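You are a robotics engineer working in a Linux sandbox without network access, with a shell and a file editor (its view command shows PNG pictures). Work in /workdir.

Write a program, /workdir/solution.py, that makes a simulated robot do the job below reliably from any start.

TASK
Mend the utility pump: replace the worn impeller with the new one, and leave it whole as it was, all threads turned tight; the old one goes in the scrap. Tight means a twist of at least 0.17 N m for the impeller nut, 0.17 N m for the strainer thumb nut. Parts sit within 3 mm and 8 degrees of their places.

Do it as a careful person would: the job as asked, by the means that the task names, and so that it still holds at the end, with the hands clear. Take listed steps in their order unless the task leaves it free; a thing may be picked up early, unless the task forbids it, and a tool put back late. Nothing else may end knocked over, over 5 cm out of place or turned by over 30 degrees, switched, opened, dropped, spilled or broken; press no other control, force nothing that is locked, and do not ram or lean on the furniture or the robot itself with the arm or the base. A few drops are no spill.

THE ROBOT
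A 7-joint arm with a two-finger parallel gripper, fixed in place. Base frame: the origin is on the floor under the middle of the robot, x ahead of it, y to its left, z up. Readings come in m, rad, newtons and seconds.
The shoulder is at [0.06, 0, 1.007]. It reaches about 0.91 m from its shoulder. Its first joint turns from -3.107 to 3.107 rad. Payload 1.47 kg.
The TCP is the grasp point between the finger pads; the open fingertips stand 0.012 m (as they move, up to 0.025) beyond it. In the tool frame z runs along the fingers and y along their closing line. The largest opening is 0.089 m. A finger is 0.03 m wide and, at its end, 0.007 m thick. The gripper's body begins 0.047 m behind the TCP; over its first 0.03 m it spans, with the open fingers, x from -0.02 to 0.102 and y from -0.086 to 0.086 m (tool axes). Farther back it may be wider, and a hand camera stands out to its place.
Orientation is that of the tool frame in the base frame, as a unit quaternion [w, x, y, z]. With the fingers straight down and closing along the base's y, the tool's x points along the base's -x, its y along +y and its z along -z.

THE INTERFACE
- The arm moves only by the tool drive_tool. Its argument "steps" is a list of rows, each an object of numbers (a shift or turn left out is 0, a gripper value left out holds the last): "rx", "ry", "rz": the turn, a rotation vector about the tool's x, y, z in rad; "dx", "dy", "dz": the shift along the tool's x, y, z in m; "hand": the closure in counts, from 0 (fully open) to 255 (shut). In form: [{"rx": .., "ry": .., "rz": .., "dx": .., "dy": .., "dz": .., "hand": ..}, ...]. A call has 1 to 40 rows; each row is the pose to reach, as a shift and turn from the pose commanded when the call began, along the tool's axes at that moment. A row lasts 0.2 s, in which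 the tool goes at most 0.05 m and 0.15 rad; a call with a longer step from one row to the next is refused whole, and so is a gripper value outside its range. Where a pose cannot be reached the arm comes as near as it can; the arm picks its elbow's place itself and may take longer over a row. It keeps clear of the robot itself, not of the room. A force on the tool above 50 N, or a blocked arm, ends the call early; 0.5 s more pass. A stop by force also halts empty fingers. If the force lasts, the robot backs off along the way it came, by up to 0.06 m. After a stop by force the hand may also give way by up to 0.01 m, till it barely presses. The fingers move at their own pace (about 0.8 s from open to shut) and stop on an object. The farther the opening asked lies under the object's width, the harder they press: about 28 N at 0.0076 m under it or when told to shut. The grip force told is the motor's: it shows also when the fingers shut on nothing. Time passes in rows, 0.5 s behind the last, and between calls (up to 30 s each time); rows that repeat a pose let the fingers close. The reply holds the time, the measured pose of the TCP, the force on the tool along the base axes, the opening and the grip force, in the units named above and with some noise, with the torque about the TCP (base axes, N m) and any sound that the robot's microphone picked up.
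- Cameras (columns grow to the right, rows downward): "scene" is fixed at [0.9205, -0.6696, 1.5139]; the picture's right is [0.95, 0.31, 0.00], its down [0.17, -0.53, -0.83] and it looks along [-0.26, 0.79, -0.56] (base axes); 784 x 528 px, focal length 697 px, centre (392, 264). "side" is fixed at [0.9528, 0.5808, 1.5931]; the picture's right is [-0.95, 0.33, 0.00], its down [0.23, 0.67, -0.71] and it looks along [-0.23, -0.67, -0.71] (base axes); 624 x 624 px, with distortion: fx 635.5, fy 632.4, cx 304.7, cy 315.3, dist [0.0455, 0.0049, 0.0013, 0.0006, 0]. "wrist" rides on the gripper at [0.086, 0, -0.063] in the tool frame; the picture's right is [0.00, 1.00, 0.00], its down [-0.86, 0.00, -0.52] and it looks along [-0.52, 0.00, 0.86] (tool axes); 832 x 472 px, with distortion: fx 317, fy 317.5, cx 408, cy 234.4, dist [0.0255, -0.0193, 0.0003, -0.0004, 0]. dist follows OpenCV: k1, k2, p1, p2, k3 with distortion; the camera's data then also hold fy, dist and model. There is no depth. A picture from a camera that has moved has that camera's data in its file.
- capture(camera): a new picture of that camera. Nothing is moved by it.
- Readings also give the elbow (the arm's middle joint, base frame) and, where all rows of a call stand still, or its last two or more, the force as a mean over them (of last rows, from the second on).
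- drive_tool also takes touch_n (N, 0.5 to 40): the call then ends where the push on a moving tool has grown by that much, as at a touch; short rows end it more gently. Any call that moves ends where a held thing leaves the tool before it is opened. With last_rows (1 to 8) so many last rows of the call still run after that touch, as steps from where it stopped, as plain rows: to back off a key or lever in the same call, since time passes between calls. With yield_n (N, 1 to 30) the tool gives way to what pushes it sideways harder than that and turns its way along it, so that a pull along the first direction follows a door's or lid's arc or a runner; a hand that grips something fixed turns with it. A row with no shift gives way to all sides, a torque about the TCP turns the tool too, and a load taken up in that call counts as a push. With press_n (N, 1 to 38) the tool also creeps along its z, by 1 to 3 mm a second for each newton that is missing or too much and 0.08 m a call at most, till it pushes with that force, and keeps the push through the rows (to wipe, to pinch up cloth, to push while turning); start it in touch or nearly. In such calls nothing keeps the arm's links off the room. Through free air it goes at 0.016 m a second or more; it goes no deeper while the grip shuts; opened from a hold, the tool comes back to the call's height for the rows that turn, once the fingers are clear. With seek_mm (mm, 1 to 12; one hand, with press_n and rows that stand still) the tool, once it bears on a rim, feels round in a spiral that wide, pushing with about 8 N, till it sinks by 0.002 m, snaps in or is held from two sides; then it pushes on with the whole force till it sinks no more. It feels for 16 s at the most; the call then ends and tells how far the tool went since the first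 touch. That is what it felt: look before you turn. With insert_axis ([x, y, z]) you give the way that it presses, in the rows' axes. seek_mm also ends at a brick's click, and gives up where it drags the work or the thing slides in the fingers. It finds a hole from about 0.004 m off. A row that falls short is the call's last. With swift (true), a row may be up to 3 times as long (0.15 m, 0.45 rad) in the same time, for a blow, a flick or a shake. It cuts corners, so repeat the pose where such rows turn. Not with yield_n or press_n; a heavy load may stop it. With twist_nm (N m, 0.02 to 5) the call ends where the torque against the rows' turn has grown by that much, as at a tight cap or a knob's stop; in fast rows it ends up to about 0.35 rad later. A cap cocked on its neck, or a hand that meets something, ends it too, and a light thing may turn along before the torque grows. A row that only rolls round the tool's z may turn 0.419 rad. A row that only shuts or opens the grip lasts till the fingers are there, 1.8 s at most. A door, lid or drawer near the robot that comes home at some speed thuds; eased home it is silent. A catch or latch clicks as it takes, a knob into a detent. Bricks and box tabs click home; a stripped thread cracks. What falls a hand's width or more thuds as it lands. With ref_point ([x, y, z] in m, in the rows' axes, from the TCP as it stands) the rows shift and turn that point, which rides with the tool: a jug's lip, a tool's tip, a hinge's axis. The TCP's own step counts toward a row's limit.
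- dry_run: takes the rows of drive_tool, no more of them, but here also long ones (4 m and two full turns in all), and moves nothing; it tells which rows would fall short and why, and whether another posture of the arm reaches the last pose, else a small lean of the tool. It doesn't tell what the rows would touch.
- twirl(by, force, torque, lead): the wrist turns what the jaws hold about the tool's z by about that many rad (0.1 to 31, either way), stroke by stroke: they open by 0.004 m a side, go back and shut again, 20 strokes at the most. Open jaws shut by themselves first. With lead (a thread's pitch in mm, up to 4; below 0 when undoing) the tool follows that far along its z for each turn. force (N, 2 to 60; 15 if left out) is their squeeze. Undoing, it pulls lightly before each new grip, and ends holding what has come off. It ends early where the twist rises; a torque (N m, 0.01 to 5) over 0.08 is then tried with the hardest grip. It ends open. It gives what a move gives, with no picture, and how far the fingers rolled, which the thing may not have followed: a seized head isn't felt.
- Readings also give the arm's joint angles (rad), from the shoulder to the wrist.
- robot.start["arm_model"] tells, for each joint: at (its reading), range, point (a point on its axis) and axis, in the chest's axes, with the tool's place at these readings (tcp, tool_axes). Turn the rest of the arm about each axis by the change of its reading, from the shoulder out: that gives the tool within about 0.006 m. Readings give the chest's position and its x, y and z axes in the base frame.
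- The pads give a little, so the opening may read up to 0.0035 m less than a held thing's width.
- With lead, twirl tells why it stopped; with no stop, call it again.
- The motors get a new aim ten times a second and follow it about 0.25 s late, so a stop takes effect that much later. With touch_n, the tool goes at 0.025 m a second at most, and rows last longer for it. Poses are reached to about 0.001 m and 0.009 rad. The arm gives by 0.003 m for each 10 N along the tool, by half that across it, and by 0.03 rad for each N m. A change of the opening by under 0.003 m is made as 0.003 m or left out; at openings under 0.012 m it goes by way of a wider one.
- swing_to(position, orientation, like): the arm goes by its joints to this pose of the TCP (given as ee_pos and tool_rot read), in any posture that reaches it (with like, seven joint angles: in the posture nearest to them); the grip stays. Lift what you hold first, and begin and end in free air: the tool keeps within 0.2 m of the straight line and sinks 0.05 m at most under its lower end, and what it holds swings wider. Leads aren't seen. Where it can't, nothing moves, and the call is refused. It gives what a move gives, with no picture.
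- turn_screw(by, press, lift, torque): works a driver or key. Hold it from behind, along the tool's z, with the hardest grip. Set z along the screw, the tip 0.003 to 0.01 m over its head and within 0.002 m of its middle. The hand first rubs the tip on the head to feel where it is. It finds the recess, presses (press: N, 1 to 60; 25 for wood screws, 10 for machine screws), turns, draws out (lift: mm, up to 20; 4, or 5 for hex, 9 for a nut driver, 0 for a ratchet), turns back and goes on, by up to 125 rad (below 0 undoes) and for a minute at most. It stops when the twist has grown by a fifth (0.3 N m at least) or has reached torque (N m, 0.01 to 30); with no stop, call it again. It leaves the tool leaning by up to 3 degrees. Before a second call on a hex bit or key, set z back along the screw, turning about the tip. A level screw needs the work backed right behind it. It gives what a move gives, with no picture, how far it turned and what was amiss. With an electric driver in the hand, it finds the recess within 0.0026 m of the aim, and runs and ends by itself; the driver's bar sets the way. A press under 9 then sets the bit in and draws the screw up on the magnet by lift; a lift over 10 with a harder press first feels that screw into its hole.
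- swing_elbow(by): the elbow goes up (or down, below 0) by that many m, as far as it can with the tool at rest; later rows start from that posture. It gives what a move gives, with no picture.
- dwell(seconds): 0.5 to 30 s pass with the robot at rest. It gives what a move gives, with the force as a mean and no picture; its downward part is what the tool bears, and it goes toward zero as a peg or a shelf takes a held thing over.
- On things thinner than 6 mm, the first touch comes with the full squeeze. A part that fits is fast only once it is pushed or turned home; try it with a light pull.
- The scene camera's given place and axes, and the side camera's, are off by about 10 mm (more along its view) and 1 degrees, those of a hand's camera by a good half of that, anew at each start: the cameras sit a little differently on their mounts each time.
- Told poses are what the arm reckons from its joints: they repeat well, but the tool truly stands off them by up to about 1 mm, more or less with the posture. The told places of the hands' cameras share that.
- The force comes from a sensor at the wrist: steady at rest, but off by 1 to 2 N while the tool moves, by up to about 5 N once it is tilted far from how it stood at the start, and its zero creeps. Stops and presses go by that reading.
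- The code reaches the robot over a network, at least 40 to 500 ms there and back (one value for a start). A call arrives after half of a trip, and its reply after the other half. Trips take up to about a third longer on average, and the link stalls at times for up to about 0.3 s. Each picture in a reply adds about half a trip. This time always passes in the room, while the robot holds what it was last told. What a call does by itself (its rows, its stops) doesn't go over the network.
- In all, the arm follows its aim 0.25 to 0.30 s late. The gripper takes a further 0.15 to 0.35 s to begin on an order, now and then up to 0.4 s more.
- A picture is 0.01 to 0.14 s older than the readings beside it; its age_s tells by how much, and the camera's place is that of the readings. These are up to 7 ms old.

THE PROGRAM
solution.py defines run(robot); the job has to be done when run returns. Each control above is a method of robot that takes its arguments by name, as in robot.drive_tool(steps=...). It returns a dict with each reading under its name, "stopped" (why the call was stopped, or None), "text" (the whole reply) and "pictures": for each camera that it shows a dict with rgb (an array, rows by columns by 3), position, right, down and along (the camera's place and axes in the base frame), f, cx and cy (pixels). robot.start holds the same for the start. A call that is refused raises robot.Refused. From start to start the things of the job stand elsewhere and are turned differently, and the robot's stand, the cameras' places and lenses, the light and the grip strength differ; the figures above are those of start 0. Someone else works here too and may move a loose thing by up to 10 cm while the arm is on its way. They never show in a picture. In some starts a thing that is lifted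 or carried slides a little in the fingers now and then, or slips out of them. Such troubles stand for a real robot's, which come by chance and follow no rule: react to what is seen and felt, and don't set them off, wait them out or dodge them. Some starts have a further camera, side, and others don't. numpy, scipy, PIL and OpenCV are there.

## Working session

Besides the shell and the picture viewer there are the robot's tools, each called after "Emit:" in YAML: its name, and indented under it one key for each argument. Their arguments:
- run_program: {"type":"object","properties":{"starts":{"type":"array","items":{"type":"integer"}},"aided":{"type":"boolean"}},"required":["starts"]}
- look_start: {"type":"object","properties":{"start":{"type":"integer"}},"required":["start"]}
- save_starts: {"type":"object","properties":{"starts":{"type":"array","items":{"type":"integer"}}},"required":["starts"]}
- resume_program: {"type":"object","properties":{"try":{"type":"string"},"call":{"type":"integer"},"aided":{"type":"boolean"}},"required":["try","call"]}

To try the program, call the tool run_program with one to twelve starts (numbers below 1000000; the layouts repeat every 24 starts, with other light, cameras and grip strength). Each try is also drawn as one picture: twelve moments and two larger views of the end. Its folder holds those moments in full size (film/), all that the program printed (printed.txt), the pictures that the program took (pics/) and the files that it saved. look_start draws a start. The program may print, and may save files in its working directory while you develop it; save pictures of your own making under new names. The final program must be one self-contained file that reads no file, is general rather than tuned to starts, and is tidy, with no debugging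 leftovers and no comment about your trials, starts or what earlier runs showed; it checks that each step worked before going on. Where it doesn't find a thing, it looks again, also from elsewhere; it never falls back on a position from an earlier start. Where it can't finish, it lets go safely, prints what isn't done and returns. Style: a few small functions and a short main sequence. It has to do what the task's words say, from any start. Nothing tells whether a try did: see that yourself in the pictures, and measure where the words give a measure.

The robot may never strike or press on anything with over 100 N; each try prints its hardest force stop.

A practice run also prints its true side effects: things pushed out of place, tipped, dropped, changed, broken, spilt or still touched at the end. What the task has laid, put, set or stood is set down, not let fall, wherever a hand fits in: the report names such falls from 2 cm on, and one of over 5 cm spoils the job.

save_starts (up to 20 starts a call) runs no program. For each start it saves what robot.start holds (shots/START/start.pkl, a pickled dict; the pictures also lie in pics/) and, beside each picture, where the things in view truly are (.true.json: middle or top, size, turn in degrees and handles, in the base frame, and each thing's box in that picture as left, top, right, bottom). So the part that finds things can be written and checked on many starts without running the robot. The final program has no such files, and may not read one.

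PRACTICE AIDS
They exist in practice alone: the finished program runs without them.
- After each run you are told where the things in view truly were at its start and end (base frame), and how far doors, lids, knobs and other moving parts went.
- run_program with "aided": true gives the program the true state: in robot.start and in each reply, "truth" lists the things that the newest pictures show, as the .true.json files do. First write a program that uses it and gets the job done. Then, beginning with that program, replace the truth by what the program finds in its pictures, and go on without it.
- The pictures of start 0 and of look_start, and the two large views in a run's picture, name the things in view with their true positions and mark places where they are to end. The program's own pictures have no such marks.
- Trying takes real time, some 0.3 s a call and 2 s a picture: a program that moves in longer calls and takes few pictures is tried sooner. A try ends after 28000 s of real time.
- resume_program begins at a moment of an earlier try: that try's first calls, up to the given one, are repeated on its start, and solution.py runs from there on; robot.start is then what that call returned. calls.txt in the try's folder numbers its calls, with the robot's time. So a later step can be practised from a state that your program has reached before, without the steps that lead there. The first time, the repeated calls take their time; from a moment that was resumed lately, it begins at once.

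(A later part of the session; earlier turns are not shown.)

```bash
cd /workdir; sed -n 420,830p dev/main.py
```

```text
    """Robust least squares; the numbers are scaled so that 1 is a likely size for each."""
    return least_squares(lambda x: np.append(residuals(x), x), start, loss="soft_l1", f_scale=0.5, max_nfev=25).x


def refine(views, edges, pose, slack, spans=(4, 3, 2)):
    """Moves the pose onto the pictures' edges; slack is how far each of its numbers may be off."""
    ways = np.diag(slack)[np.flatnonzero(slack)]
    step = np.zeros(len(ways))
    for span in spans:
        matches = [match(view, edges, pose + step @ ways, span) for view in views]
        step = settle(lambda x: misfits(views, pose + x @ ways, matches), step)
    return pose + step @ ways


def votes(view, edges, pose, shifts):
    """How well the picture's edges run along the given ones, with the pose moved by each of the shifts."""
    points, _, normals = facing(view, edges, pose)
    if not len(points):
        return np.zeros(len(shifts))
    few = slice(None, None, 1 + len(points) // 45)
    energy, aligned = alignment(view, view.project(on_pose(pose, points[few]) + shifts[:, None]), normals[few])
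    return (aligned / (energy + (1.5 * EDGE_FLOOR) ** 2)).mean(1)


def fit_kind(views, kind, pose, rise):
    """Centres a part's model on the pictures and turns it to match: the agreement and the pose. An overturned part
    gets a little credit, as the edges of its underside are faint."""
    slant = 0.1 * (np.sin(tilt_of(pose)) > 0.01)
    pose = refine(views, kind.rings, pose, [0.003, 0.003, rise, 0, slant, slant])
    if kind.period:
        turned = [pose + make_pose(0 * UP, turn) for turn in np.arange(-kind.period / 2, kind.period / 2, 0.025)]
        pose = max(turned, key=lambda pose: agreement(views, kind.edges[len(kind.rings):], pose))
        pose = refine(views, kind.edges, pose, [0.003, 0.003, rise, 0.03, slant, slant])
    return agreement(views, kind.edges, pose) + 0.08 * (tilt_of(pose) > 2.8), pose


def find(views, kind, feet, yaw, lies=((0, 0),), rise=0.0, count=4):
    """The likeliest (agreement, pose) pairs, best first, for such a part with one of these feet and one of these
    leans. Its height may be off by rise."""
    feet, guesses = feet.reshape(-1, 3), []
    tiles = np.rint((feet - feet.mean(0)) / 0.1) @ [1, 100, 0] if len(feet) else []
    for tile, lean in product(np.unique(tiles), lies):
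        points = feet[tiles == tile]
        middle = points.mean(0)
        score = sum(votes(view, kind.rings, kind.resting(middle, yaw, lean), points - middle) for view in views)
        guesses += [(peak, kind.resting(foot, yaw, lean)) for peak, foot in peaks(points, score, 3, 0.006)]
    fits = [fit_kind(views, kind, pose, rise) for _, pose in best_first(guesses)[:count]]
    return best_first(fits) or [(0.0, None)]


def confirm(view, kind, pose):
    """The part's exact pose if it shows about so, and no other way up fits better; else None."""
    feet = floor_plan(kind.foot(pose), 0.008, 0.0008)
    score, seen = find([view], kind, feet, pose[3], [pose[4:]])[0]
    others = [lean for lean in leans(kind.rests) if abs(np.hypot(*lean) - tilt_of(pose)) > 1]
    rival = find([view], kind, feet, pose[3], others)[0][0]
    return seen if score > max(FAIR_FIT, rival - 0.03) and apart(seen, pose) < 0.005 else None


def find_pump(view, near, reach):
    """The pose of the whole pump, at whatever height it shows, or None."""
    grid = floor_plan(near, reach, 0.0015 + reach / 200)
    feet = np.array([grid + z * UP for z in np.arange(-0.04, 0.041, 0.008)])
    score, pose = find([view], WHOLE_PUMP, feet, near[3], rise=0.01)[0]
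    return pose if score > FAIR_FIT else None


def find_held(view, kind, expected):
    """Where the part sits between the fingers. One picture hardly tells its height, so the expected one stands
    unless the part has clearly slid."""
    def fitted(start, rise):
        slack = [0.002, 0.002, rise, 0.03 * bool(kind.period), 0.005, 0.005]
        pose = refine([view], kind.edges, start, slack, (8, 5, 3, 2))
        return agreement([view], kind.edges, pose) - 8 * np.linalg.norm((pose - expected)[:3]), pose

    slides = [expected + make_pose(slide * UP) for slide in np.arange(-0.009, 0.01, 0.003)]
    score, pose = best_first(fitted(start, 0.001) for start in slides)[0]
    if abs(pose[2] - expected[2]) < 0.002:
        score, pose = fitted(make_pose(at_height(pose, expected[2]), pose[3]), 0)
    return pose if score > 0.8 * FAIR_FIT else expected


def find_tray(view, near, reach):
    """The pose of the scrap tray, a rectangle that is red just inside its outline and not outside, or None."""
    grid = floor_plan(near[:3] + TRAY_HEIGHT * UP, reach, 0.002)
    red = (2 * view.colour("red", grid) - view.shows(grid)).astype(np.float32)
    patch, fits = floor_plan(0 * UP, 0.11, 0.002), []
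    for yaw in np.arange(0, np.pi, 0.1):
        outside = (abs(in_pose(make_pose(UP, yaw), patch))[..., :2] - TRAY_SIZE / 2).max(-1)
        inner, outer = abs(outside + 0.01) < 0.01, abs(outside - 0.01) < 0.01
        score = cv2.filter2D(red, -1, (inner / inner.sum() - outer / outer.sum()) / 2, borderType=cv2.BORDER_CONSTANT)
        fits += [(peak, make_pose(at_height(point, near[2]), yaw)) for peak, point in peaks(grid, score, 1, reach)]
    score, pose = best_first(fits)[0]
    return pose if score > 0.6 else None


def pump_guesses(views):
    """Places where the fixed cameras show a black top over a teal body, the likeliest first."""
    grid = floor_plan(at_height(SHOULDER, USUAL_BENCH_HEIGHT), 0.75, 0.01)
    guesses = []
    for view in views:
        front = np.arctan2(view.eye[1] - grid[..., 1], view.eye[0] - grid[..., 0])
        top = [view.colour("black", grid + 0.04 * heading(angle) + 0.165 * UP) for angle in around(9)]
        body = [view.colour("teal", grid + radius * heading(front + angle) + z * UP)
                for radius, z in ((0.069, 0.115), (0.05, 0.075)) for angle in (-1, -0.5, 0, 0.5, 1)]
        score = cv2.GaussianBlur(np.mean(top, 0) * np.mean(body, 0), (0, 0), 1.0)
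        score *= abs(apart(grid, SHOULDER) - 0.52) < 0.25
        guesses += peaks(grid, score, 2, 0.15)
    return [point for score, point in best_first(guesses) if score > 0.03]


# ---------------------------------------------------------------- the arm

HAND_TO_TOOL = np.diag([1.0, -1.0, -1.0])


def over(point, yaw):
    """The hand upright over a point, or leaning outward by as little as brings the point within the arm's reach.
    The yaw is the nearest that the last joint allows."""
    tilts = np.arange(0, 0.6, 0.01)
    out = apart(point, SHOULDER) - 0.076 * np.cos(tilts) - 0.247 * np.sin(tilts)
    up = point[2] - SHOULDER[2] + 0.247 * np.cos(tilts) - 0.076 * np.sin(tilts)
    tilt = tilts[np.maximum(np.hypot(out, up), 0.638).argmin()]
    yaw = azimuth(point) + np.clip(wrap(yaw - azimuth(point)), -WRIST_RANGE, WRIST_RANGE)
    return make_pose(point, yaw, tilt * heading(azimuth(point) - QUARTER))


def tilted(point, yaw, tilt):
    """The hand at a point, tilted about its closing line."""
    return make_pose(point, azimuth(point) + wrap(yaw - azimuth(point)), tilt * heading(yaw - QUARTER))


def raised(pose, z):
    """The same hand pose, but at least this high, and leaning if it takes that to get there."""
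    point = at_height(pose, max(z, pose[2]))
    return make_pose(point, pose[3], max(pose, over(point, pose[3]), key=tilt_of)[4:])


def path(start, goal, step):
    """Poses from just after the start to the goal, each no farther from the last than a row may go."""
    way = goal - start
    count = int(max(np.linalg.norm(way[:3]) / step, (abs(way[3]) + tilt_of(way)) / 0.13)) + 1
    return np.linspace(start, goal, count + 1)[1:]


class Arm:
    """The robot with its latest readings. The hand's yaw runs on past half a turn, as the last joint does."""

    def __init__(self, robot):
        self.robot, self.mount = robot, np.zeros(6)
        self.held, self.load = None, None       # the part in the fingers, and its pose in the hand's frame
        self.note(robot.start)
        camera = robot.start["pictures"]["wrist"]
        self.camera_offset = (camera["position"] - self.pose[:3]) @ camera_axes(camera)

    def note(self, reply):
        turn = Rotation.from_quat(np.roll(reply["tool_rot"], -1)).as_matrix() @ HAND_TO_TOOL
        self.pose = pose_from(reply["ee_pos"], turn)
        by_joints = azimuth(self.pose) - reply["joint angles"][6]
        self.pose[3] = by_joints + wrap(self.pose[3] - by_joints)
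        self.width = reply["grip_width"]
        if self.held and self.width < self.held.kind.shut + 0.003:
            self.held = None
            raise Slipped
        return reply

    def look(self):
        picture = self.robot.capture(camera="wrist")["pictures"]["wrist"]
        picture = dict(picture, position=self.pose[:3] + camera_axes(picture) @ self.camera_offset)
        return View(picture, self.mount, (self.pose, self.width))

    def swing(self, point):
        """Goes over a point with the elbow up and the camera outward."""
        turn = Rotation.from_matrix(turn_of(over(point, azimuth(point))) @ HAND_TO_TOOL)
        self.note(self.robot.swing_to(position=point.tolist(), orientation=np.roll(turn.as_quat(), 1).tolist(),
                                      like=[float(azimuth(point)), 0.1, 0, 1.5, 0, 1.4, 0]))

    def rows(self, poses):
        turns = Rotation.from_matrix([turn_of(self.pose).T @ turn_of(pose) for pose in poses]).as_rotvec()
        steps = np.hstack([in_pose(self.pose, poses[:, :3]) @ HAND_TO_TOOL, turns @ HAND_TO_TOOL])
        return [dict(zip(("dx", "dy", "dz", "rx", "ry", "rz"), step.tolist())) for step in steps]

    def can_reach(self, above, goal):
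        poses = np.vstack([np.linspace(raised(self.pose, above[2]), above, 7), np.linspace(above, goal, 4)[1:]])
        return "would fall short" not in self.robot.dry_run(steps=self.rows(poses))

    def drive(self, goal, step, **options):
        """Goes along a straight line as far as the arm reaches; returns why it was stopped, if it was."""
        poses = path(self.pose, goal, step)
        for first in range(0, len(poses), 20):
            reply = self.note(self.robot.drive_tool(steps=self.rows(poses[first:first + 20]), **options))
            if reply["stopped"] or "short by" in reply["text"]:
                break
        return reply["stopped"]

    def move(self, goal, step=0.04):
        """Goes to a pose through free air, and once more if that ends beside it."""
        for _ in range(2):
            stopped = self.drive(goal, step)
            if stopped:
                raise Unfinished(f"the arm met something ({stopped})")
            if np.linalg.norm((self.pose - goal)[:3]) < 0.003:
                break

    def feel(self, goal):
        """Goes slowly toward the pose; tells whether it touched something on the way."""
        return bool(self.drive(goal, 0.04, touch_n=3.5))

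    def rise(self, z):
        if self.pose[2] < z - 0.003:
            self.move(raised(self.pose, z), step=0.02)

    def seek(self):
        """Feels round with the held part for its seat; tells whether it has found one."""
        return "it sank" in (self.note(self.robot.drive_tool(steps=[{}] * 3, press_n=8, seek_mm=3))["stopped"] or "")

    def set_fingers(self, width):
        self.held = None
        if abs(width - self.width) > 0.003:
            self.note(self.robot.drive_tool(steps=[{"hand": float(np.clip(255 * (1 - width / 0.0905), 0, 255))}]))

    def twirl(self, way, **options):
        """Turns a nut on (1) or off (-1) till the wrist reports a stop; returns that report and the turns made."""
        rolled = 0.0
        for _ in range(4):
            reply = self.note(self.robot.twirl(by=31 * way, lead=1000 * THREAD_PITCH * way, force=30, **options))
            rolled += way * reply["fingers rolled"]
            if reply["stopped"]:
                break
        return reply["stopped"] or "", rolled / (2 * np.pi)


def search(arm, near, height, yaw, spot):
    """Looks at a place from one viewpoint after another till spot finds something in the picture."""
    arm.rise(height)
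    for aside, higher, turn in VIEWPOINTS:
        arm.move(over(at_height(near, height + higher) + aside * heading(azimuth(near) + QUARTER), yaw + turn))
        found = spot(arm.look())
        if found is not None:
            return found
    return None


# ---------------------------------------------------------------- finding the pump

def spot_pump(arm):
    """Finds the pump roughly: a guess from the fixed cameras, borne out by the wrist camera."""
    cameras = [name for name in arm.robot.start["pictures"] if name != "wrist"]
    for _ in range(2):
        views = [View(arm.robot.capture(camera=name)["pictures"][name]) for name in cameras]
        ahead = at_height(SHOULDER + 0.5 * heading(azimuth(arm.pose)), USUAL_BENCH_HEIGHT)
        for guess in pump_guesses(views)[:3] + [ahead]:
            near, height = make_pose(guess, azimuth(guess) - QUARTER), guess[2] + 0.37
            arm.swing(at_height(guess, height))
            pump = search(arm, near, height, azimuth(guess), lambda view: find_pump(view, near, 0.15))
            if pump is not None:
                return pump
    raise Unfinished("the pump is not to be seen")


def circle_pump(arm, pump):
    """Pictures of the pump from all round, each with the pose that it shows."""
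    sightings = []
    for aside, height, turn in ((0, 0.27, -2.2), (0, 0.24, -1.1), (0.07, 0.27, 0), (0, 0.235, 0),
                                (-0.07, 0.27, 0), (0, 0.24, 1.1), (0, 0.27, 2.2)):
        arm.move(over(on_pose(pump, (aside, 0, height)), azimuth(pump) + turn))
        view = arm.look()
        sightings.append((view, find_pump(view, pump, 0.04)))
    return [(view, pose) for view, pose in sightings if pose is not None]


def feel_height(arm, pump):
    """The pump's pose with its height set right, from a touch on the strainer's handle."""
    handle = on_pose(pump, (0, 0, PUMP_HEIGHT + FINGER_LENGTH))
    arm.rise(handle[2] + 0.04)
    arm.move(over(handle + 0.04 * UP, pump[3] + QUARTER))
    arm.set_fingers(0.014)
    arm.set_fingers(0)
    if not arm.feel(over(handle - 0.04 * UP, pump[3] + QUARTER)):
        raise Unfinished("the pump is not felt where it was seen")
    pump = pump + make_pose((arm.pose[2] + TOUCH_GIVE - handle[2]) * UP)
    arm.rise(pump[2] + LOOK_HEIGHT)
    return pump


def calibrate(arm, pump):
    """Solves for the pump's pose and the wrist camera's mount, so that all pictures of the pump agree."""
    sightings = circle_pump(arm, pump)
    if len(sightings) < 4:
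        raise Unfinished("the pump does not show clearly")
    views, poses = zip(*sightings)
    rough = feel_height(arm, np.median(poses, 0))

    def apply(x):
        arm.mount = x[:6] * [0.005, 0.005, 0.015, 0.01, 0.01, 0.01]
        for view in views:
            view.set_mount(arm.mount)
        return rough + make_pose((0.01 * x[6], 0.01 * x[7], 0), 0.05 * x[8])

    x = np.zeros(9)
    for _ in range(5):
        matches = [match(view, WHOLE_PUMP.edges, pose, 2) for view, pose in zip(views, poses)]
        x = settle(lambda x: misfits(views, apply(x), matches), x)
        poses = [apply(x)] * len(views)
    if agreement(views, WHOLE_PUMP.edges, poses[0]) < FAIR_FIT:
        raise Unfinished("the pictures of the pump do not agree")
    return poses[0]


# ---------------------------------------------------------------- the bench

@dataclass
class Bench:
    """What is known of the work place."""
    pump: np.ndarray
    tray: np.ndarray = None
    parts: list = field(default_factory=list)
    views: list = field(default_factory=list)
    clutter: list = field(default_factory=list)     # (pose, solids) of unknown things that were felt
    blocked: list = field(default_factory=list)     # grips that did not come off

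    def pose(self, point):
        return make_pose(on_pose(self.pump, point), self.pump[3])

    def inset(self, points):
        """How far points lie inside the bench's near edges."""
        return (in_pose(self.pump, points[..., :3])[..., :2] - BENCH_CORNER).min(-1)

    def among_vanes(self, part):
        """Whether this is the impeller's nut, lying on an impeller in the housing."""
        inside = part.kind is IMPELLER_NUT and 0.012 < apart(part.kind.centre(part.pose), self.pump) < 0.042
        return inside and any(other.kind is IMPELLER and other.seated for other in self.parts)


class Relief:
    """A map of how high things stand on the bench, but for one part."""

    def __init__(self, bench, but):
        self.pump, self.grid = bench.pump, on_pose(bench.pump, floor_plan(0 * UP, MAP_REACH, MAP_CELL))
        self.heights, self.grown = self.grid[..., 2].copy(), {}
        parts = [(part.pose, part.kind) for part in bench.parts if part is not but]
        things = [(bench.pump, PUMP_SOLIDS), *[(bench.tray, TRAY_SOLIDS)] * (bench.tray is not None), *bench.clutter]
        for pose, solids in things:
            for top, inside in self.covered(pose, solids):
                self.heights[inside] = top
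        for pose, kind in parts:
            for top, inside in self.covered(make_pose(kind.foot(pose)), kind.solids):
                self.heights[inside] = np.maximum(self.heights[inside], top)

    def covered(self, pose, solids):
        local = in_pose(pose, self.grid)
        for x, y, half_x, half_y, radius, top in solids:
            beyond = np.maximum(abs(local[..., 0] - x) - half_x, 0), np.maximum(abs(local[..., 1] - y) - half_y, 0)
            yield pose[2] + top, np.hypot(*beyond) <= radius

    def at(self, points, margin=0.0):
        """The greatest height within the margin of each point."""
        if margin not in self.grown:
            disc = apart(floor_plan(0 * UP, margin, MAP_CELL), UP) < margin + MAP_CELL / 2
            self.grown[margin] = cv2.dilate(self.heights, disc.astype(np.uint8))
        cells = np.rint((in_pose(self.pump, points)[..., :2] + MAP_REACH) / MAP_CELL).astype(int)
        return self.grown[margin][tuple(np.moveaxis(cells.clip(0, len(self.heights) - 1), -1, 0)[::-1])]

    def crowding(self, points):
        """A cost for coming down with these points of the hand: high where they would hit, low where they pass near."""
        depths = [max((self.at(points, margin) - points[:, 2]).max(), 0) for margin in (0.0025, 0.0075, 0.015)]
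        return np.power(np.array(depths) / 0.01, 0.25) @ [4, 0.4, 0.1]


def free_spots(bench, part):
    """The best places for a part: bare bench, in easy reach, with room for the hand. Small parts, which may roll,
    stay near their seats and far from the bench's edges."""
    radius, relief = part.kind.radius, Relief(bench, part)
    grid, free = relief.grid, relief.heights < bench.pump[2] + 0.002
    for other in bench.parts:
        if other is not part and other.spot is not None:
            free &= apart(grid, other.spot) > other.kind.radius
    gap = MAP_CELL * cv2.distanceTransform(free.astype(np.uint8), cv2.DIST_L2, 5) - radius
    bare = cv2.blur(np.max([view.colour("wood", grid) for view in bench.views], 0), (int(2 * radius / MAP_CELL) + 5,) * 2)
    reach, inset, from_pump = abs(apart(grid, SHOULDER) - 0.48), bench.inset(grid), apart(grid, bench.pump)
    merit = 0.4 * bare + 10 * np.minimum(gap, 0.035) + 8 * np.minimum(from_pump, 0.16) - 2 * np.maximum(reach, 0.13)
    if QUARTER in part.kind.rests:
        merit += 3 * np.minimum(inset, 0.2) - 2 * from_pump - 0.5 * apart(grid, part.seat)
    else:
        merit += 3 * np.minimum(from_pump, 0.25) - 1.5 * from_pump - 0.3 * apart(grid, bench.pose((-0.2, -0.1, 0)))
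    allowed = (gap > 0.008) & (reach < 0.2) & (inset > radius + 0.015) & (from_pump > 0.14)
    if not allowed.any():
        raise Unfinished(f"there is no room on the bench for the {part.name}")
    return [make_pose(spot, bench.pump[3]) for _, spot in peaks(grid, np.where(allowed, merit, -np.inf), 6, 0.04)]


def route(arm, relief, goal):
    """The hand's pose over the goal, as low as it can get there with the hand and its load clear of everything."""
    points = hand_points(arm.width)
    if arm.held:
        edges = arm.held.kind.edges[:, :3]
        points = np.vstack([points, on_pose(arm.load, edges), on_pose(arm.load, edges * [1, 1, 0])])
    swept = np.array([on_pose(pose * [1, 1, 0, 1, 1, 1], points) for pose in path(arm.pose, goal, 0.01)])
    floor = np.maximum(relief.at(swept, 0.015), relief.pump[2] + STRAINER.height)
    return raised(goal, (floor - swept[..., 2]).max() + 0.018)


def travel(arm, relief, goal):
    above = route(arm, relief, goal)
    arm.rise(above[2])
    arm.move(above)


# ---------------------------------------------------------------- finding loose things

def locate_tray(arm, bench):
```

```bash
cd /workdir; sed -n 830,1240p dev/main.py
```

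```text
def locate_tray(arm, bench):
    near = bench.pose((0.2, -0.03, 0)) if bench.tray is None else bench.tray
    tray = search(arm, near, near[2] + LOOK_HEIGHT + 0.03, azimuth(near), lambda view: find_tray(view, near, 0.35))
    if tray is None:
        raise Unfinished("the scrap tray is not to be seen")
    bench.tray = tray
    return make_pose(tray[:3] + TRAY_FLOOR * UP, bench.pump[3])


def look_at(arm, relief, place, yaw, height=LOOK_HEIGHT):
    travel(arm, relief, over(at_height(place, max(relief.pump[2] + height, place[2] + 0.1)), yaw))
    return arm.look()


def footholds(bench, relief, near, reach, cell):
    """Points around a place on which something may lie. Nothing stays on the chart, but it may lie at its foot."""
    feet = floor_plan(near, reach, cell).reshape(-1, 3)
    heights = relief.at(feet)
    feet[:, 2] = np.where(heights < bench.pump[2] + CHART_HEIGHT - 0.01, heights, bench.pump[2])
    return feet[(bench.inset(feet) > -0.01) & (apart(feet, SHOULDER) < 0.85)]


def unclaimed(bench, part, fits):
    """The fits, best first, but for those that lie on another known part with a rim of the same size."""
    def claims(other, pose):
        alike = any(abs(radius - part.kind.radius) < 0.002 for *_, radius, _ in other.kind.solids)
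        gap = np.linalg.norm(part.kind.centre(pose) - other.kind.centre(other.pose))
        return other is not part and alike and gap < other.kind.height / 2 + 0.005

    return best_first((score, pose) for score, pose in fits
                      if pose is not None and not any(claims(other, pose) for other in bench.parts))


def inspect(arm, bench, relief, part, near):
    """Looks closely at a place from three sides, for the part lying flat or leaning on something: the best fits."""
    kind, yaw = part.kind, part.pose[3]
    views = [look_at(arm, relief, near, azimuth(near, bench.pump) + turn, 0.1) for turn in (-1.4, 0, 1.4)]
    feet = footholds(bench, relief, near, 0.024, 0.0015)
    flat = find(views, kind, feet, yaw, leans(kind.rests), count=6)
    feet = np.vstack([feet * [1, 1, 0] + z * UP for z in near[2] + np.arange(-0.036, 0.04, 0.004)])
    feet = feet[feet[:, 2] > bench.pump[2] - 0.003]
    loose = find(views, kind, feet, yaw, leans(kind.rests + kind.slants), rise=0.004, count=8)
    return unclaimed(bench, part, flat + [(score - 0.05, pose) for score, pose in loose])


def suspects(arm, bench, relief, part):
    """Places where a missing part may lie: what looks like it near where it was, then all round the pump."""
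    kind, last = part.kind, part.kind.foot(part.pose)
    places = [on_pose(bench.pump, reach * side) for reach in (0.16, 0.32) for side in heading(around(7))]
    places = [place for place in places if bench.inset(place) > 0 and 0.25 < apart(place, SHOULDER) < 0.78]
    doubtful = []
    for place in [last, *sorted([*places, on_pose(bench.pump, 0.15 * UP)], key=lambda place: apart(place, last))]:
        view = look_at(arm, relief, place, azimuth(place, bench.pump))
        feet = footholds(bench, relief, place, 0.149, 0.0017)
        fits = unclaimed(bench, part, find([view], kind, feet, part.pose[3], leans(kind.rests), count=12))
        yield from (kind.foot(pose) for score, pose in fits if score > GOOD_FIT + 0.1)
        if place is last:
            yield last
        doubtful += fits
    yield from (kind.foot(pose) for score, pose in best_first(doubtful)[:40] if score > FAIR_FIT)


def hunt(arm, bench, relief, part):
    """Inspects one suspect after another till the part fits well at one; failing that, a fair fit will do."""
    arm.set_fingers(WIDE_OPEN)
    tried, best = [], ((FAIR_FIT + GOOD_FIT) / 2, None)
    for near in suspects(arm, bench, relief, part):
        if all(apart(near, place) > 0.015 for place in tried):
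            tried.append(near)
            best = best_first([best, *inspect(arm, bench, relief, part, near)])[0]
            if best[0] > GOOD_FIT:
                break
    if best[1] is None:
        raise Unfinished(f"the {part.name} is not to be seen")
    return best[1]


def look_among_vanes(arm, bench, relief):
    """The rough pose of the impeller's nut if its steel shows between the vanes and the housing's wall, else None."""
    centre, sides = on_pose(bench.pump, FLANGE_HEIGHT * UP), heading(around(90))
    patches = centre + 0.03 * sides[:, None] + floor_plan(0 * UP, 0.005, 0.00125).reshape(-1, 3)
    views = [look_at(arm, relief, centre, azimuth(centre) + turn, 0.1) for turn in (-2.1, -0.7, 0.7, 2.1)]
    steel = np.mean([view.colour("steel", patches) for view in views], (0, 2))
    side = azimuth((steel * (sides @ sides[steel.argmax()] > 0.9)) @ sides, UP)
    pose = IMPELLER_NUT.resting(centre + 0.031 * heading(side) - 0.013 * UP, 0, QUARTER * heading(side + QUARTER))
    return pose if steel.max() > 0.3 else None


def locate(arm, bench, part):
    """Finds a part where it was left, or else wherever it has got to."""
    relief = Relief(bench, part)
    pose = confirm(look_at(arm, relief, part.pose, part.pose[3] + QUARTER), part.kind, part.pose)
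    if bench.among_vanes(part) or (pose is None and part.kind is IMPELLER_NUT and apart(part.pose, part.seat) < 0.08):
        pose = look_among_vanes(arm, bench, relief)
    part.pose = hunt(arm, bench, relief, part) if pose is None else pose


def is_seen(arm, bench, kind, pose):
    """Tells whether such a part shows at this pose on the pump."""
    def spot(view):
        seen = confirm(view, kind, pose)
        return seen if seen is not None and apart(seen, pose) < 0.0025 else None

    return search(arm, pose, bench.pump[2] + LOOK_HEIGHT + 0.015, pose[3] + QUARTER, spot) is not None


def survey(arm, pump):
    """Looks over the bench, finds the tray and the new impeller, and keeps a place free for each cover."""
    bench = Bench(pump)
    covers = [Part(name, kind, bench.pose(seat), bench.pose(seat)) for name, kind, seat in COVERS]
    worn = Part("worn impeller", IMPELLER, bench.pose(IMPELLER_SEAT), bench.pose(IMPELLER_SEAT))
    new = Part("new impeller", IMPELLER, bench.pose(IMPELLER_SEAT), bench.pose((0.15, -0.12, 0)))
    bench.parts = [*covers, worn, new]
    arm.set_fingers(WIDE_OPEN)
    for point in ((-0.19, 0.05, 0.33), (0.08, -0.13, 0.33)):
        arm.move(over(on_pose(pump, point), pump[3] + QUARTER))
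        bench.views.append(arm.look())
    locate_tray(arm, bench)
    locate(arm, bench, new)
    for part in sorted(covers[:-1], key=lambda part: -part.kind.radius):
        part.spot = free_spots(bench, part)[0]
    return bench


# ---------------------------------------------------------------- choosing a grip

# regrip is None if the part can go straight to its place, else the hand's tilt for setting it down on the way.
Grip = namedtuple("Grip", "cost pose regrip", defaults=[None])


def turns(period):
    return wrap(around(round(2 * np.pi / period) if period else 24))


def square_grips(kind, pose, period):
    """Grips along the part's axis that lie a period apart."""
    point = on_pose(pose, kind.hold * UP)
    return [Grip(0.03 * abs(turn), make_pose(point, tilted(point, pose[3] + QUARTER + turn, 0)[3], pose[4:]))
            for turn in turns(period)]


def pad_depth(tilt, pad_point=None):
    """How far a point of the finger pad lies under the TCP when the hand is tilted; by default its lowest corner."""
    across, along = (-FINGER_HALF_WIDTH * np.sign(tilt), FINGER_LENGTH) if pad_point is None else pad_point
    return along * np.cos(tilt) - across * np.sin(tilt)


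def righting(kind, tipped, tilt, pad_point):
    """The cost and the hand's tilt for setting a part down so that it comes to rest as near upright as may be."""
    results = abs(wrap(tipped + HAND_TILTS - tilt))
    choices = []
    for rest in kind.rests:
        miss = abs(results - rest)
        fall = pad_depth(HAND_TILTS) - pad_depth(HAND_TILTS, pad_point) - kind.half_height(results)
        costs = 1 + rest / QUARTER + miss + 40 * np.maximum(fall, 0) + 5 * (miss > (0.2 if rest else 0.55))
        choices += zip(costs, HAND_TILTS)
    return min(choices)


def corner_grips(kind, pose):
    """Grips with a corner of the fingertips and the hand tilted, for a part that has fallen over or is hard to reach."""
    axis, level = turn_of(pose)[:, 2], np.sin(tilt_of(pose)) < 0.1
    lowest = kind.hold - FINGER_LENGTH
    middle = kind.half_height(tilt_of(pose)) + lowest / 2
    yaws = pose[3] + QUARTER + turns(kind.period) if level else azimuth(axis, UP) + turns(0)
    for yaw, tilt, corner in product(yaws, HAND_TILTS, (-1, 1)):
        tip = np.array([corner * FINGER_HALF_WIDTH, FINGER_LENGTH])
        inward = np.array([-corner, -1])
        inset = (pad_depth(tilt) + lowest - middle - pad_depth(tilt, tip)) / pad_depth(tilt, inward)
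        if inset > 0.0035 and pad_depth(tilt, inward) < -0.5:
            across, along = pad_point = tip + min(inset, 0.012) * inward
            point = kind.foot(pose) + (middle + pad_depth(tilt, pad_point)) * UP
            point -= (across * np.cos(tilt) + along * np.sin(tilt)) * heading(yaw)
            cost, regrip = righting(kind, np.arctan2(-axis @ heading(yaw), axis[2]), tilt, pad_point)
            askew = abs(axis @ heading(yaw + QUARTER)) > 0.15
            yield Grip(3.5 if askew else cost + 0.1 * abs(tilt), tilted(point, yaw, tilt), tilt if askew else regrip)


def grips(part):
    """All the ways to take a part as it lies."""
    kind, pose = part.kind, part.pose
    if part.seated:
        return square_grips(kind, pose, 2 * np.pi)
    upright, rolls = tilt_of(pose) < 0.1, QUARTER in kind.rests
    return [*square_grips(kind, pose, kind.period) * int(upright or not rolls),
            *(corner_grips(kind, pose) if upright or rolls else ())]


def choose(arm, bench, relief, part, options):
    """Of these grips, the cheapest that leaves the hand room and that the arm can reach."""
    points = hand_points(part.kind.opening)

    def cost(grip):
        failed = sum(distance(grip.pose, pose) < 0.6 for pose in bench.blocked)
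        return grip.cost + relief.crowding(on_pose(grip.pose, points)) + 3 * failed

    for grip in sorted(options, key=cost)[:200]:
        if arm.can_reach(route(arm, relief, grip.pose), grip.pose):
            return grip
    raise Unfinished(f"the {part.name} is out of reach")


# ---------------------------------------------------------------- handling the parts

def reach_for(arm, bench, part):
    """Brings the open fingers down around a part, looking at a loose one on the way. Returns the grip, or None if
    the part has moved or something is in the way."""
    relief = Relief(bench, part)
    grip = choose(arm, bench, relief, part, grips(part))
    arm.set_fingers(part.kind.opening)
    travel(arm, relief, raised(grip.pose, grip.pose[2] + 0.07))
    for above in (0,) if part.seated else (0.07, 0.025, 0):
        touched = arm.feel(raised(grip.pose, grip.pose[2] + above))
        pose = confirm(arm.look(), part.kind, part.pose) if above else part.pose
        if pose is None or (touched and arm.pose[2] > grip.pose[2] + 0.003):
            bench.blocked.append(grip.pose)
            return None
        part.pose, chosen = pose, grip.pose
        grip = min(grips(part), key=lambda grip: distance(grip.pose, chosen))
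    return grip


def take(arm, bench, part, grip):
    """Grips the part that the fingers stand around, unscrewing it if need be; tells whether it is well held."""
    kind, load = part.kind, relative(arm.pose, part.pose)
    if kind.threaded and part.seated:
        arm.twirl(-1)
    else:
        arm.set_fingers(kind.shut)
    if arm.width < kind.shut + 0.003 or (grip.regrip is None and abs(arm.width - kind.width) > 0.003):
        arm.set_fingers(kind.opening)
        bench.blocked.append(grip.pose)
        return False
    arm.held, arm.load = part, load
    return True


def landing(arm, place, yaw, tilt):
    """The hand's pose at which the held part stands on a place, or the fingertips all but touch it."""
    hand = raised(tilted(place, yaw, tilt), place[2] + arm.held.kind.hold)
    hand[:3] += place[:3] - arm.held.kind.foot(absolute(hand, arm.load))
    hand[2] = max(hand[2], place[2] + pad_depth(tilt) + 0.001)
    return hand


def landings(arm, places, tilt):
    """All the ways to bring the held part down on the places, of which the first is the best."""
    return [Grip(0.15 * rank + 0.03 * abs(turn), landing(arm, place, place[3] + QUARTER + turn, tilt))
            for (rank, place), turn in product(enumerate(places), turns(0))]


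def set_down(arm, bench, part, places, tilt=0.0):
    """Lowers the held part onto the best of the places till something bears it at the expected height, and lets go."""
    kind = part.kind
    for leeway in (0.009, 0.013, 0.022, 0.022):
        options, relief = landings(arm, places(), tilt), Relief(bench, part)
        rest = choose(arm, bench, relief, part, options).pose
        lying = absolute(rest, arm.load)
        foot = at_height(kind.foot(lying), relief.at(kind.foot(lying)))
        travel(arm, relief, rest)
        if arm.pose[2] > rest[2] + 0.06:
            arm.move(raised(rest, rest[2] + 0.055))
        if arm.feel(rest - make_pose(0.012 * UP)) and arm.pose[2] < rest[2] + leeway:
            break
        bench.clutter.append((make_pose(foot), [(0, 0, 0, 0, kind.radius, max(arm.pose[2] - rest[2], 0.005))]))
    else:
        raise Unfinished(f"nothing bears the {part.name} where it should")
    settled = min(kind.rests, key=lambda rest: abs(rest - tilt_of(lying)))
    part.pose = kind.resting(foot, lying[3], settled * heading(azimuth(lying[4:], UP)))
    arm.set_fingers(kind.opening)
    arm.rise(rest[2] + 0.07)


def check_place(arm, bench, part):
    """Looks where the part that was just set down lies."""
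    seen = confirm(arm.look(), part.kind, part.pose)
    if seen is None:
        locate(arm, bench, part)
    else:
        part.pose = seen


def park(arm, bench, part):
    """Sets the held part aside: the impeller's nut on the pump's flange close by, all else on the bench."""
    close_by = [bench.pose(FLANGE_SPOT)] * int(part.kind is IMPELLER_NUT and apart(arm.pose, bench.pump) < 0.07)
    set_down(arm, bench, part, lambda: [close_by.pop()] if close_by else free_spots(bench, part))
    check_place(arm, bench, part)
    part.spot = None
    return not part.seated


def scrap(arm, bench, part):
    """Sets the held part down in the scrap tray, and looks whether it lies there."""
    set_down(arm, bench, part, lambda: [locate_tray(arm, bench)])
    check_place(arm, bench, part)
    return apart(part.pose, locate_tray(arm, bench)) < 0.035


def insert(arm, bench, part):
    """Lowers the held part into its seat, or a nut onto the start of its thread; tells whether it went in."""
    kind, entry = part.kind, part.seat[:3] + THREAD_LENGTH * part.kind.threaded * UP
    travel(arm, Relief(bench, part), over(entry + (kind.hold + 0.025) * UP, part.seat[3] + QUARTER))
    held = find_held(arm.look(), kind, make_pose(arm.pose[:3] + arm.load[2] * UP, arm.pose[3] - QUARTER))
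    goal = over(entry + arm.pose[:3] - held[:3], arm.pose[3] + wrap(part.seat[3] - held[3]))
    goal[2] = max(goal[2], entry[2] + fingertip(arm.width))
    arm.move(raised(goal, arm.pose[2]))
    arm.feel(over(goal[:3] - 0.005 * UP, goal[3]))
    leeway = 0.0012 if kind.threaded else 0.003
    if arm.pose[2] > goal[2] + leeway and arm.seek():
        leeway = 0.003
    for _ in range(2):
        if arm.pose[2] > goal[2] + leeway:
            arm.feel(over(at_height(arm.pose, goal[2] - 0.005), goal[3]))
    return arm.pose[2] < goal[2] + leeway and apart(arm.pose, goal) < 0.005


def tighten(arm, part):
    """Runs a nut down its thread; tells whether it came tight, and only after the thread's whole length."""
    arm.move(over(part.seat[:3] + (THREAD_LENGTH + part.kind.hold + 0.001) * UP, arm.pose[3]))
    report, rolled = arm.twirl(1, torque=TIGHT)
    return "torque asked" in report and rolled > THREAD_LENGTH / THREAD_PITCH - 2


def fit(arm, bench, part):
    """Puts the held part into the pump. One that doesn't go in is set aside, to be taken afresh."""
    if not insert(arm, bench, part):
        park(arm, bench, part)
        return False
    part.pose = part.seat
    arm.set_fingers(part.kind.opening)
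    return (not part.kind.threaded or tighten(arm, part)) and is_seen(arm, bench, part.kind, part.seat)


def tip_out(arm, bench, impeller):
    """Tilts the held impeller just over the bench, so that its nut slides off, and sets it aside."""
    relief, nut = Relief(bench, impeller), bench.parts[len(COVERS) - 1]
    options = landings(arm, free_spots(bench, impeller), HAND_TILTS[-1])
    tipped = choose(arm, bench, relief, impeller, options).pose + make_pose(0.012 * UP)
    level = tilted(tipped, tipped[3], 0)
    travel(arm, relief, level)
    for pose in (level, tipped, raised(level, level[2] + 0.02)):
        arm.move(pose, step=0.02)
    nut.pose = make_pose(at_height(tipped, bench.pump[2]), tipped[3] - QUARTER)
    nut.spot = nut.pose
    return park(arm, bench, impeller)


def free_nut(arm, bench, nut):
    """Gets a nut out from among the vanes by lifting the impeller out with it, on the side away from the camera.
    The new impeller is put back afterward."""
    *_, worn, new = bench.parts
    impeller = worn if worn.seated else new
    impeller.pose = make_pose(impeller.pose, over(impeller.pose, azimuth(bench.pump, nut.kind.centre(nut.pose)))[3] - QUARTER)
    handle(arm, bench, tip_out, impeller)
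    if impeller is new:
        handle(arm, bench, park, nut)
        handle(arm, bench, fit, new)


def handle(arm, bench, put, part):
    """Takes a part from wherever it is and puts it where it belongs, afresh each time that fails. A part that lies
    badly is first set down on free bench, the right way up or nearer to it."""
    for attempt in range(ATTEMPTS):
        if attempt or not part.seated:
            locate(arm, bench, part)
        if bench.among_vanes(part):
            free_nut(arm, bench, part)
            continue
        try:
            grip = reach_for(arm, bench, part)
            if grip is None or not take(arm, bench, part, grip):
                continue
            if grip.regrip is not None:
                set_down(arm, bench, part, lambda: free_spots(bench, part), grip.regrip)
            elif put(arm, bench, part):
                return
        except Slipped:
            if apart(arm.pose, part.pose) > 0.01 or not part.seated:
                below = at_height(arm.pose, Relief(bench, part).at(arm.pose[:3]))
                part.pose = make_pose(below, arm.pose[3] - QUARTER)
            arm.set_fingers(part.kind.opening)
    raise Unfinished(f"the {part.name} would not go where it belongs")


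def withdraw(arm, bench):
    """Sets down whatever is still held, and takes the hand well clear."""
    with suppress(Unfinished, Slipped, arm.robot.Refused):
        if arm.held:
            park(arm, bench, arm.held)
    with suppress(Unfinished, Slipped, arm.robot.Refused):
        arm.rise(USUAL_BENCH_HEIGHT + 0.35)


def run(robot):
    arm, bench, steps = Arm(robot), None, None
    try:
        bench = survey(arm, calibrate(arm, spot_pump(arm)))
        *covers, worn, new = bench.parts
        steps = [(park, part) for part in covers] + [(scrap, worn)] + [(fit, part) for part in (new, *covers[::-1])]
        while steps:
            handle(arm, bench, *steps[0])
            steps.pop(0)
        if not is_seen(arm, bench, WHOLE_PUMP, bench.pump):
            raise Unfinished("the pump does not look whole")
        print("The pump is mended and the worn impeller is in the scrap tray.")
    except (Unfinished, robot.Refused) as trouble:
        left = "the whole job" if steps is None else ", ".join(f"{put.__name__} the {part.name}" for put, part in steps)
        print(f"Stopped, because {trouble}. Not done: {left or 'the last check'}.")
    withdraw(arm, bench)
```

```bash
cd /workdir; cat dev/exp3.py; echo ------; cat dev/exp2.py; echo -----; cat dev/exp_base.py; echo ------; cat dev/hook.py; cat dev/mk.sh; cat dev/lg.sh
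```

```text
def tip_out(arm, bench, impeller):
    relief, nut = Relief(bench, impeller), bench.parts[len(COVERS) - 1]
    place = bench.pose((0.17, -0.17, 0)); yaw = bench.pump[3] + np.pi
    poses = [landing(arm, place + make_pose(0.002 * UP), yaw, tilt) for tilt in np.linspace(0, 1.0, 21)]
    travel(arm, relief, poses[0]); arm.move(raised(poses[0], poses[0][2] + 0.03)); arm.feel(poses[0])
    for k in range(0, 20, 4):
        arm.note(arm.robot.drive_tool(steps=arm.rows(np.array(poses[k + 1:k + 5]))))
        arm.look(); print('tilt %.0f' % np.degrees(tilt_of(arm.pose)), end=''); tell(arm, bench, 'impeller nut')
    arm.move(raised(poses[-1], poses[-1][2] + 0.04)); arm.move(raised(poses[0], poses[0][2] + 0.2)); arm.look(); tell(arm, bench, 'impeller nut')
    raise SystemExit
def run(robot):
    arm, bench, part = state(robot, '017_start27', 145, 5)
    arm.look(); t = [t for t in SPY.truth if t['name'] == 'impeller nut'][0]
    part.pose = make_pose(np.array(t['centre']))
    try: free_nut(arm, bench, part)
    except SystemExit: pass
------
import os
def bench_from(run, n, pump):
    M = pickle.load(open(f'/workdir/runs/{run}/meta.pkl', 'rb')); T = {}
    for k in sorted(M):
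        if k <= n:
            for t in M[k]['truth'] or []:
                key = t['name'] if t['name'] != 'strainer thumb nut' else None
                if key: T[key] = t
            nuts = [t for t in M[k]['truth'] or [] if t['name'] == 'strainer thumb nut']
            if len(nuts) == 2: T['left'], T['right'] = nuts
    bench = Bench(pump)
    names = ['left', 'right', 'strainer foot', 'inlet filter sleeve', 'suction plate', 'impeller nut', 'worn impeller', 'new impeller']
    for key, (name, kind, seat) in zip(names, COVERS + [(n, IMPELLER, IMPELLER_SEAT) for n in names[-2:]]):
        t = T[key]; bench.parts.append(Part(name, kind, bench.pose(seat), make_pose(np.array(t['centre']) - kind.height / 2 * UP, np.radians(t['yaw']))))
    bench.tray = make_pose(at_height(T['scrap']['top'], pump[2]), np.radians(T['scrap']['yaw']))
    for k in sorted(M):
        if M[k]['who'][:2] == ['look', 'survey']:
            e = M[k]; p = dict(e['pic'], rgb=cv2.imread(f'/workdir/runs/{run}/p{k:03d}.png')[..., ::-1].copy()); bench.views.append(View(p))
    return bench
def tell(arm, bench, name):
    for t in SPY.truth or []:
        if t['name'] == name:
            c = in_pose(bench.pump, np.array(t['centre'])); print('  lies', np.round(c * 1000).tolist(), 'r %.0f' % (1000 * np.hypot(*c[:2])), 'tilt', t['tilt']); return
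    print('  not in view')
def state(robot, run, n, index):
    arm, pump = resumed(robot, run)
    bench = bench_from(run, n, pump); return arm, bench, bench.parts[index]
-----

# ---------------------------------------------------------------- experiment helpers
import pickle, re
def resumed(robot, run):
    robot.start = pickle.load(open(f'/workdir/runs/{run}/start.pkl', 'rb')); arm = Arm(robot)
    arm.note(robot.drive_tool(steps=[{}]))
    for l in open(f'/workdir/runs/{run}/log.txt'):
        m = re.match(r'# \d+ pump (\[.*?\]) mount (\[.*?\])', l)
        if m: arm.mount = np.array(eval(m[2])) / 1000; return arm, np.array(eval(m[1])) / 1000
def tip_over(arm, bench, part):
    """turns it a quarter further from upright"""
    real = globals()['grips']
    def forced(part):
        axis = turn_of(part.pose)[:, 2]
        return [Grip(0, g.pose, np.radians(-26)) for g in corner_grips(part.kind, part.pose)
                if turn_of(g.pose)[2, 0] > 0.85 and (axis[2] > .9 or axis @ heading(g.pose[3]) > 0.98)]
    globals()['grips'] = forced
    try: grip = reach_for(arm, bench, part)
    finally: globals()['grips'] = real
    if grip and take(arm, part, grip): set_down(arm, bench, part, lambda: free_spots(bench, part), grip.regrip)
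    locate(arm, bench, part)
------


# ---------------------------------------------------------------- dev hook
import pickle as _pk, sys as _sys, time as _time
_NOTES = []
class _Spy:
    def __init__(s, robot):
        s._r = robot; s.start = robot.start; s.Refused = robot.Refused; s.n = 0; s.truth = robot.start.get('truth'); s.log = open('log.txt', 'w'); s.meta = {}
        s.last = robot.start; s.part = ''
        _pk.dump(dict(robot.start), open('start.pkl', 'wb'))
    def say(s, text, loud=False):
        s.log.write('# %d %s\n' % (s.n, text)); s.log.flush()
        if loud: _NOTES.append('%d %s' % (s.n, text))
    def __getattr__(s, name):
        f = getattr(s._r, name)
        def call(**kw):
            fr = _sys._getframe(1); who = []; part = ''
            while fr and fr.f_code.co_name not in ('run', '<module>'):
                who.append(fr.f_code.co_name)
                p = fr.f_locals.get('part')
                if p is not None and not part: part = getattr(p, 'name', '')
                fr = fr.f_back
            who = [w for w in who if not w.startswith(('<', '_'))]; s.part = part
            r = f(**kw); s.n += 1
            if 'ee_pos' in r: s.last = r
            L = [l for l in r['text'].split('\n') if not l.startswith(('chest', 'elbow', 'truth', 'joints allow', 'mean force'))]
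            txt = ' | '.join(L).replace('wrist_', '').replace("; the commanded pose now lies on the row's line, as far along as the tool got", '')
            a = {k: v for k, v in kw.items() if k not in ('steps', 'orientation', 'like')}
            s.log.write('%d %s [%s] %s %s :: %s\n' % (s.n, name, part, '<'.join(who[:5]), a or '', txt if name != 'capture' else '')); s.log.flush()
            for word in ('left the tool', 'heard', 'short', 'reach', 'hold nothing'):
                if word in txt and name not in ('capture', 'dry_run'): _NOTES.append('%d %s: %s %s' % (s.n, word, part, who[2:4])); break
            if 'seek_mm' in kw: _NOTES.append('%d seek %s' % (s.n, part))
            if name == 'capture':
                if r.get('truth') is not None: s.truth = r['truth']
                pic = dict(r['pictures'][kw['camera']]); rgb = pic.pop('rgb')
                cv2.imwrite('p%03d.png' % s.n, rgb[..., ::-1])
                s.meta[s.n] = dict(pic=pic, cam=kw['camera'], truth=r.get('truth'), who=who, part=part, read={k: s.last[k] for k in ('ee_pos', 'tool_rot', 'grip_width', 'grip_force', 't', 'joint angles')})
                _pk.dump(s.meta, open('meta.pkl', 'wb'))
            return r
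        return call
def _mm(p): return None if p is None else np.round(np.asarray(p) * 1000, 1).tolist()
def _ps(p): return None if p is None else '%s y%.0f t%.0f@%.0f' % (_mm(p[:3]), np.degrees(p[3]), np.degrees(tilt_of(p)), np.degrees(np.arctan2(p[5], p[4])) - 90)
def _wrap(name, after):
    f = globals()[name]
    def _g(*a, **k):
        r = f(*a, **k); after(r, *a, **k); return r
    _g.__name__ = name
    globals()[name] = _g
def _true(kind, pose):
    T = [(np.array(t['centre']) - kind.centre(pose), t['tilt']) for t in SPY.truth or [] if 'centre' in t and 'tilt' in t]
    if T: d, t = min(T, key=lambda d: np.linalg.norm(d[0])); return 'true-est %s tilt %s' % (_mm(d), t)
    return ''
_LAST = []
def _keep(r, *a, **k): _LAST[:] = _LAST[-3:] + [r[0]]
_wrap('find', _keep)
def _fs(n): return ' / '.join('%.2f %s' % (s, _ps(p)) for s, p in _LAST[-n:])
_wrap('calibrate', lambda r, arm, p: SPY.say('pump %s mount %s' % (_mm(r), _mm(arm.mount))))
_wrap('find_held', lambda r, v, kind, e: SPY.say('held %s agr %.2f %s' % (_mm(r - e), agreement([v], kind.edges, r), _true(kind, r))))
_wrap('confirm', lambda r, v, kind, p: SPY.say('confirm %s at %s :: %s %s' % ('NONE' if r is None else 'ok', _ps(p), _fs(2), _true(kind, p if r is None else r))))
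_wrap('inspect', lambda r, arm, b, rel, part, near: SPY.say('inspect %s %.2f at %s -> %s :: %s %s' % (part.name, r[0][0] if r else 0, _mm(near), _ps(r[0][1]) if r else None, _fs(2), _true(part.kind, r[0][1] if r else make_pose(near))), True))
_wrap('choose', lambda r, arm, b, rel, part, o: SPY.say('choose %s cost %.2f crowd %.2f %s regrip %s' % (part.name, r.cost, rel.crowding(on_pose(r.pose, hand_points(part.kind.opening))), _ps(r.pose), r.regrip and round(np.degrees(r.regrip))), r.regrip is not None))
_wrap('look_among_vanes', lambda r, *a: SPY.say('vanes %s %s' % (_ps(r), '' if r is None else _true(IMPELLER_NUT, r)), True))
for _n in ('reach_for', 'take', 'insert', 'tighten', 'is_seen', 'park', 'scrap'):
    _wrap(_n, lambda r, *a, _n=_n: r or SPY.say('%s FALSE %s' % (_n, SPY.part), True))
_run = run
def run(robot):
    global SPY
    SPY = _Spy(robot); t0 = _time.time()
    try: _run(SPY)
    finally: print('; '.join(n.split(' at ')[0].split(' cost')[0] for n in _NOTES)[:700]); print('real %.0f s, cpu %.0f s' % (_time.time() - t0, _time.process_time()))
#!/bin/bash
# mk.sh [extra files]  -> solution.py = main + extras + hook
cd /workdir/dev; cat main.py "$@" hook.py > ../solution.py; python -m py_compile ../solution.py && echo built
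#!/bin/bash
# lg.sh run from to [width]
awk -v a=$2 -v b=$3 '{n=($1=="#")?$2:$1} n>=a && n<=b' runs/$1/log.txt | grep -v ' capture \| dry_run ' | sed 's/joint angles: \[[^]]*\]//; s/tool_rot: \[[^]]*\]//; s/drive_tool/dt/; s/|  |/|/g; s/the force on the tool changed by as much as was asked/touch/; s/grip_//g; s/ee_pos: //; s/torque: \[[^]]*\] |//; s/drive<//; s/<handle//; s/; the commanded pose is now the measured one//; s/{.touch_n.: 3.5}//' | cut -c1-${4:-250}
```

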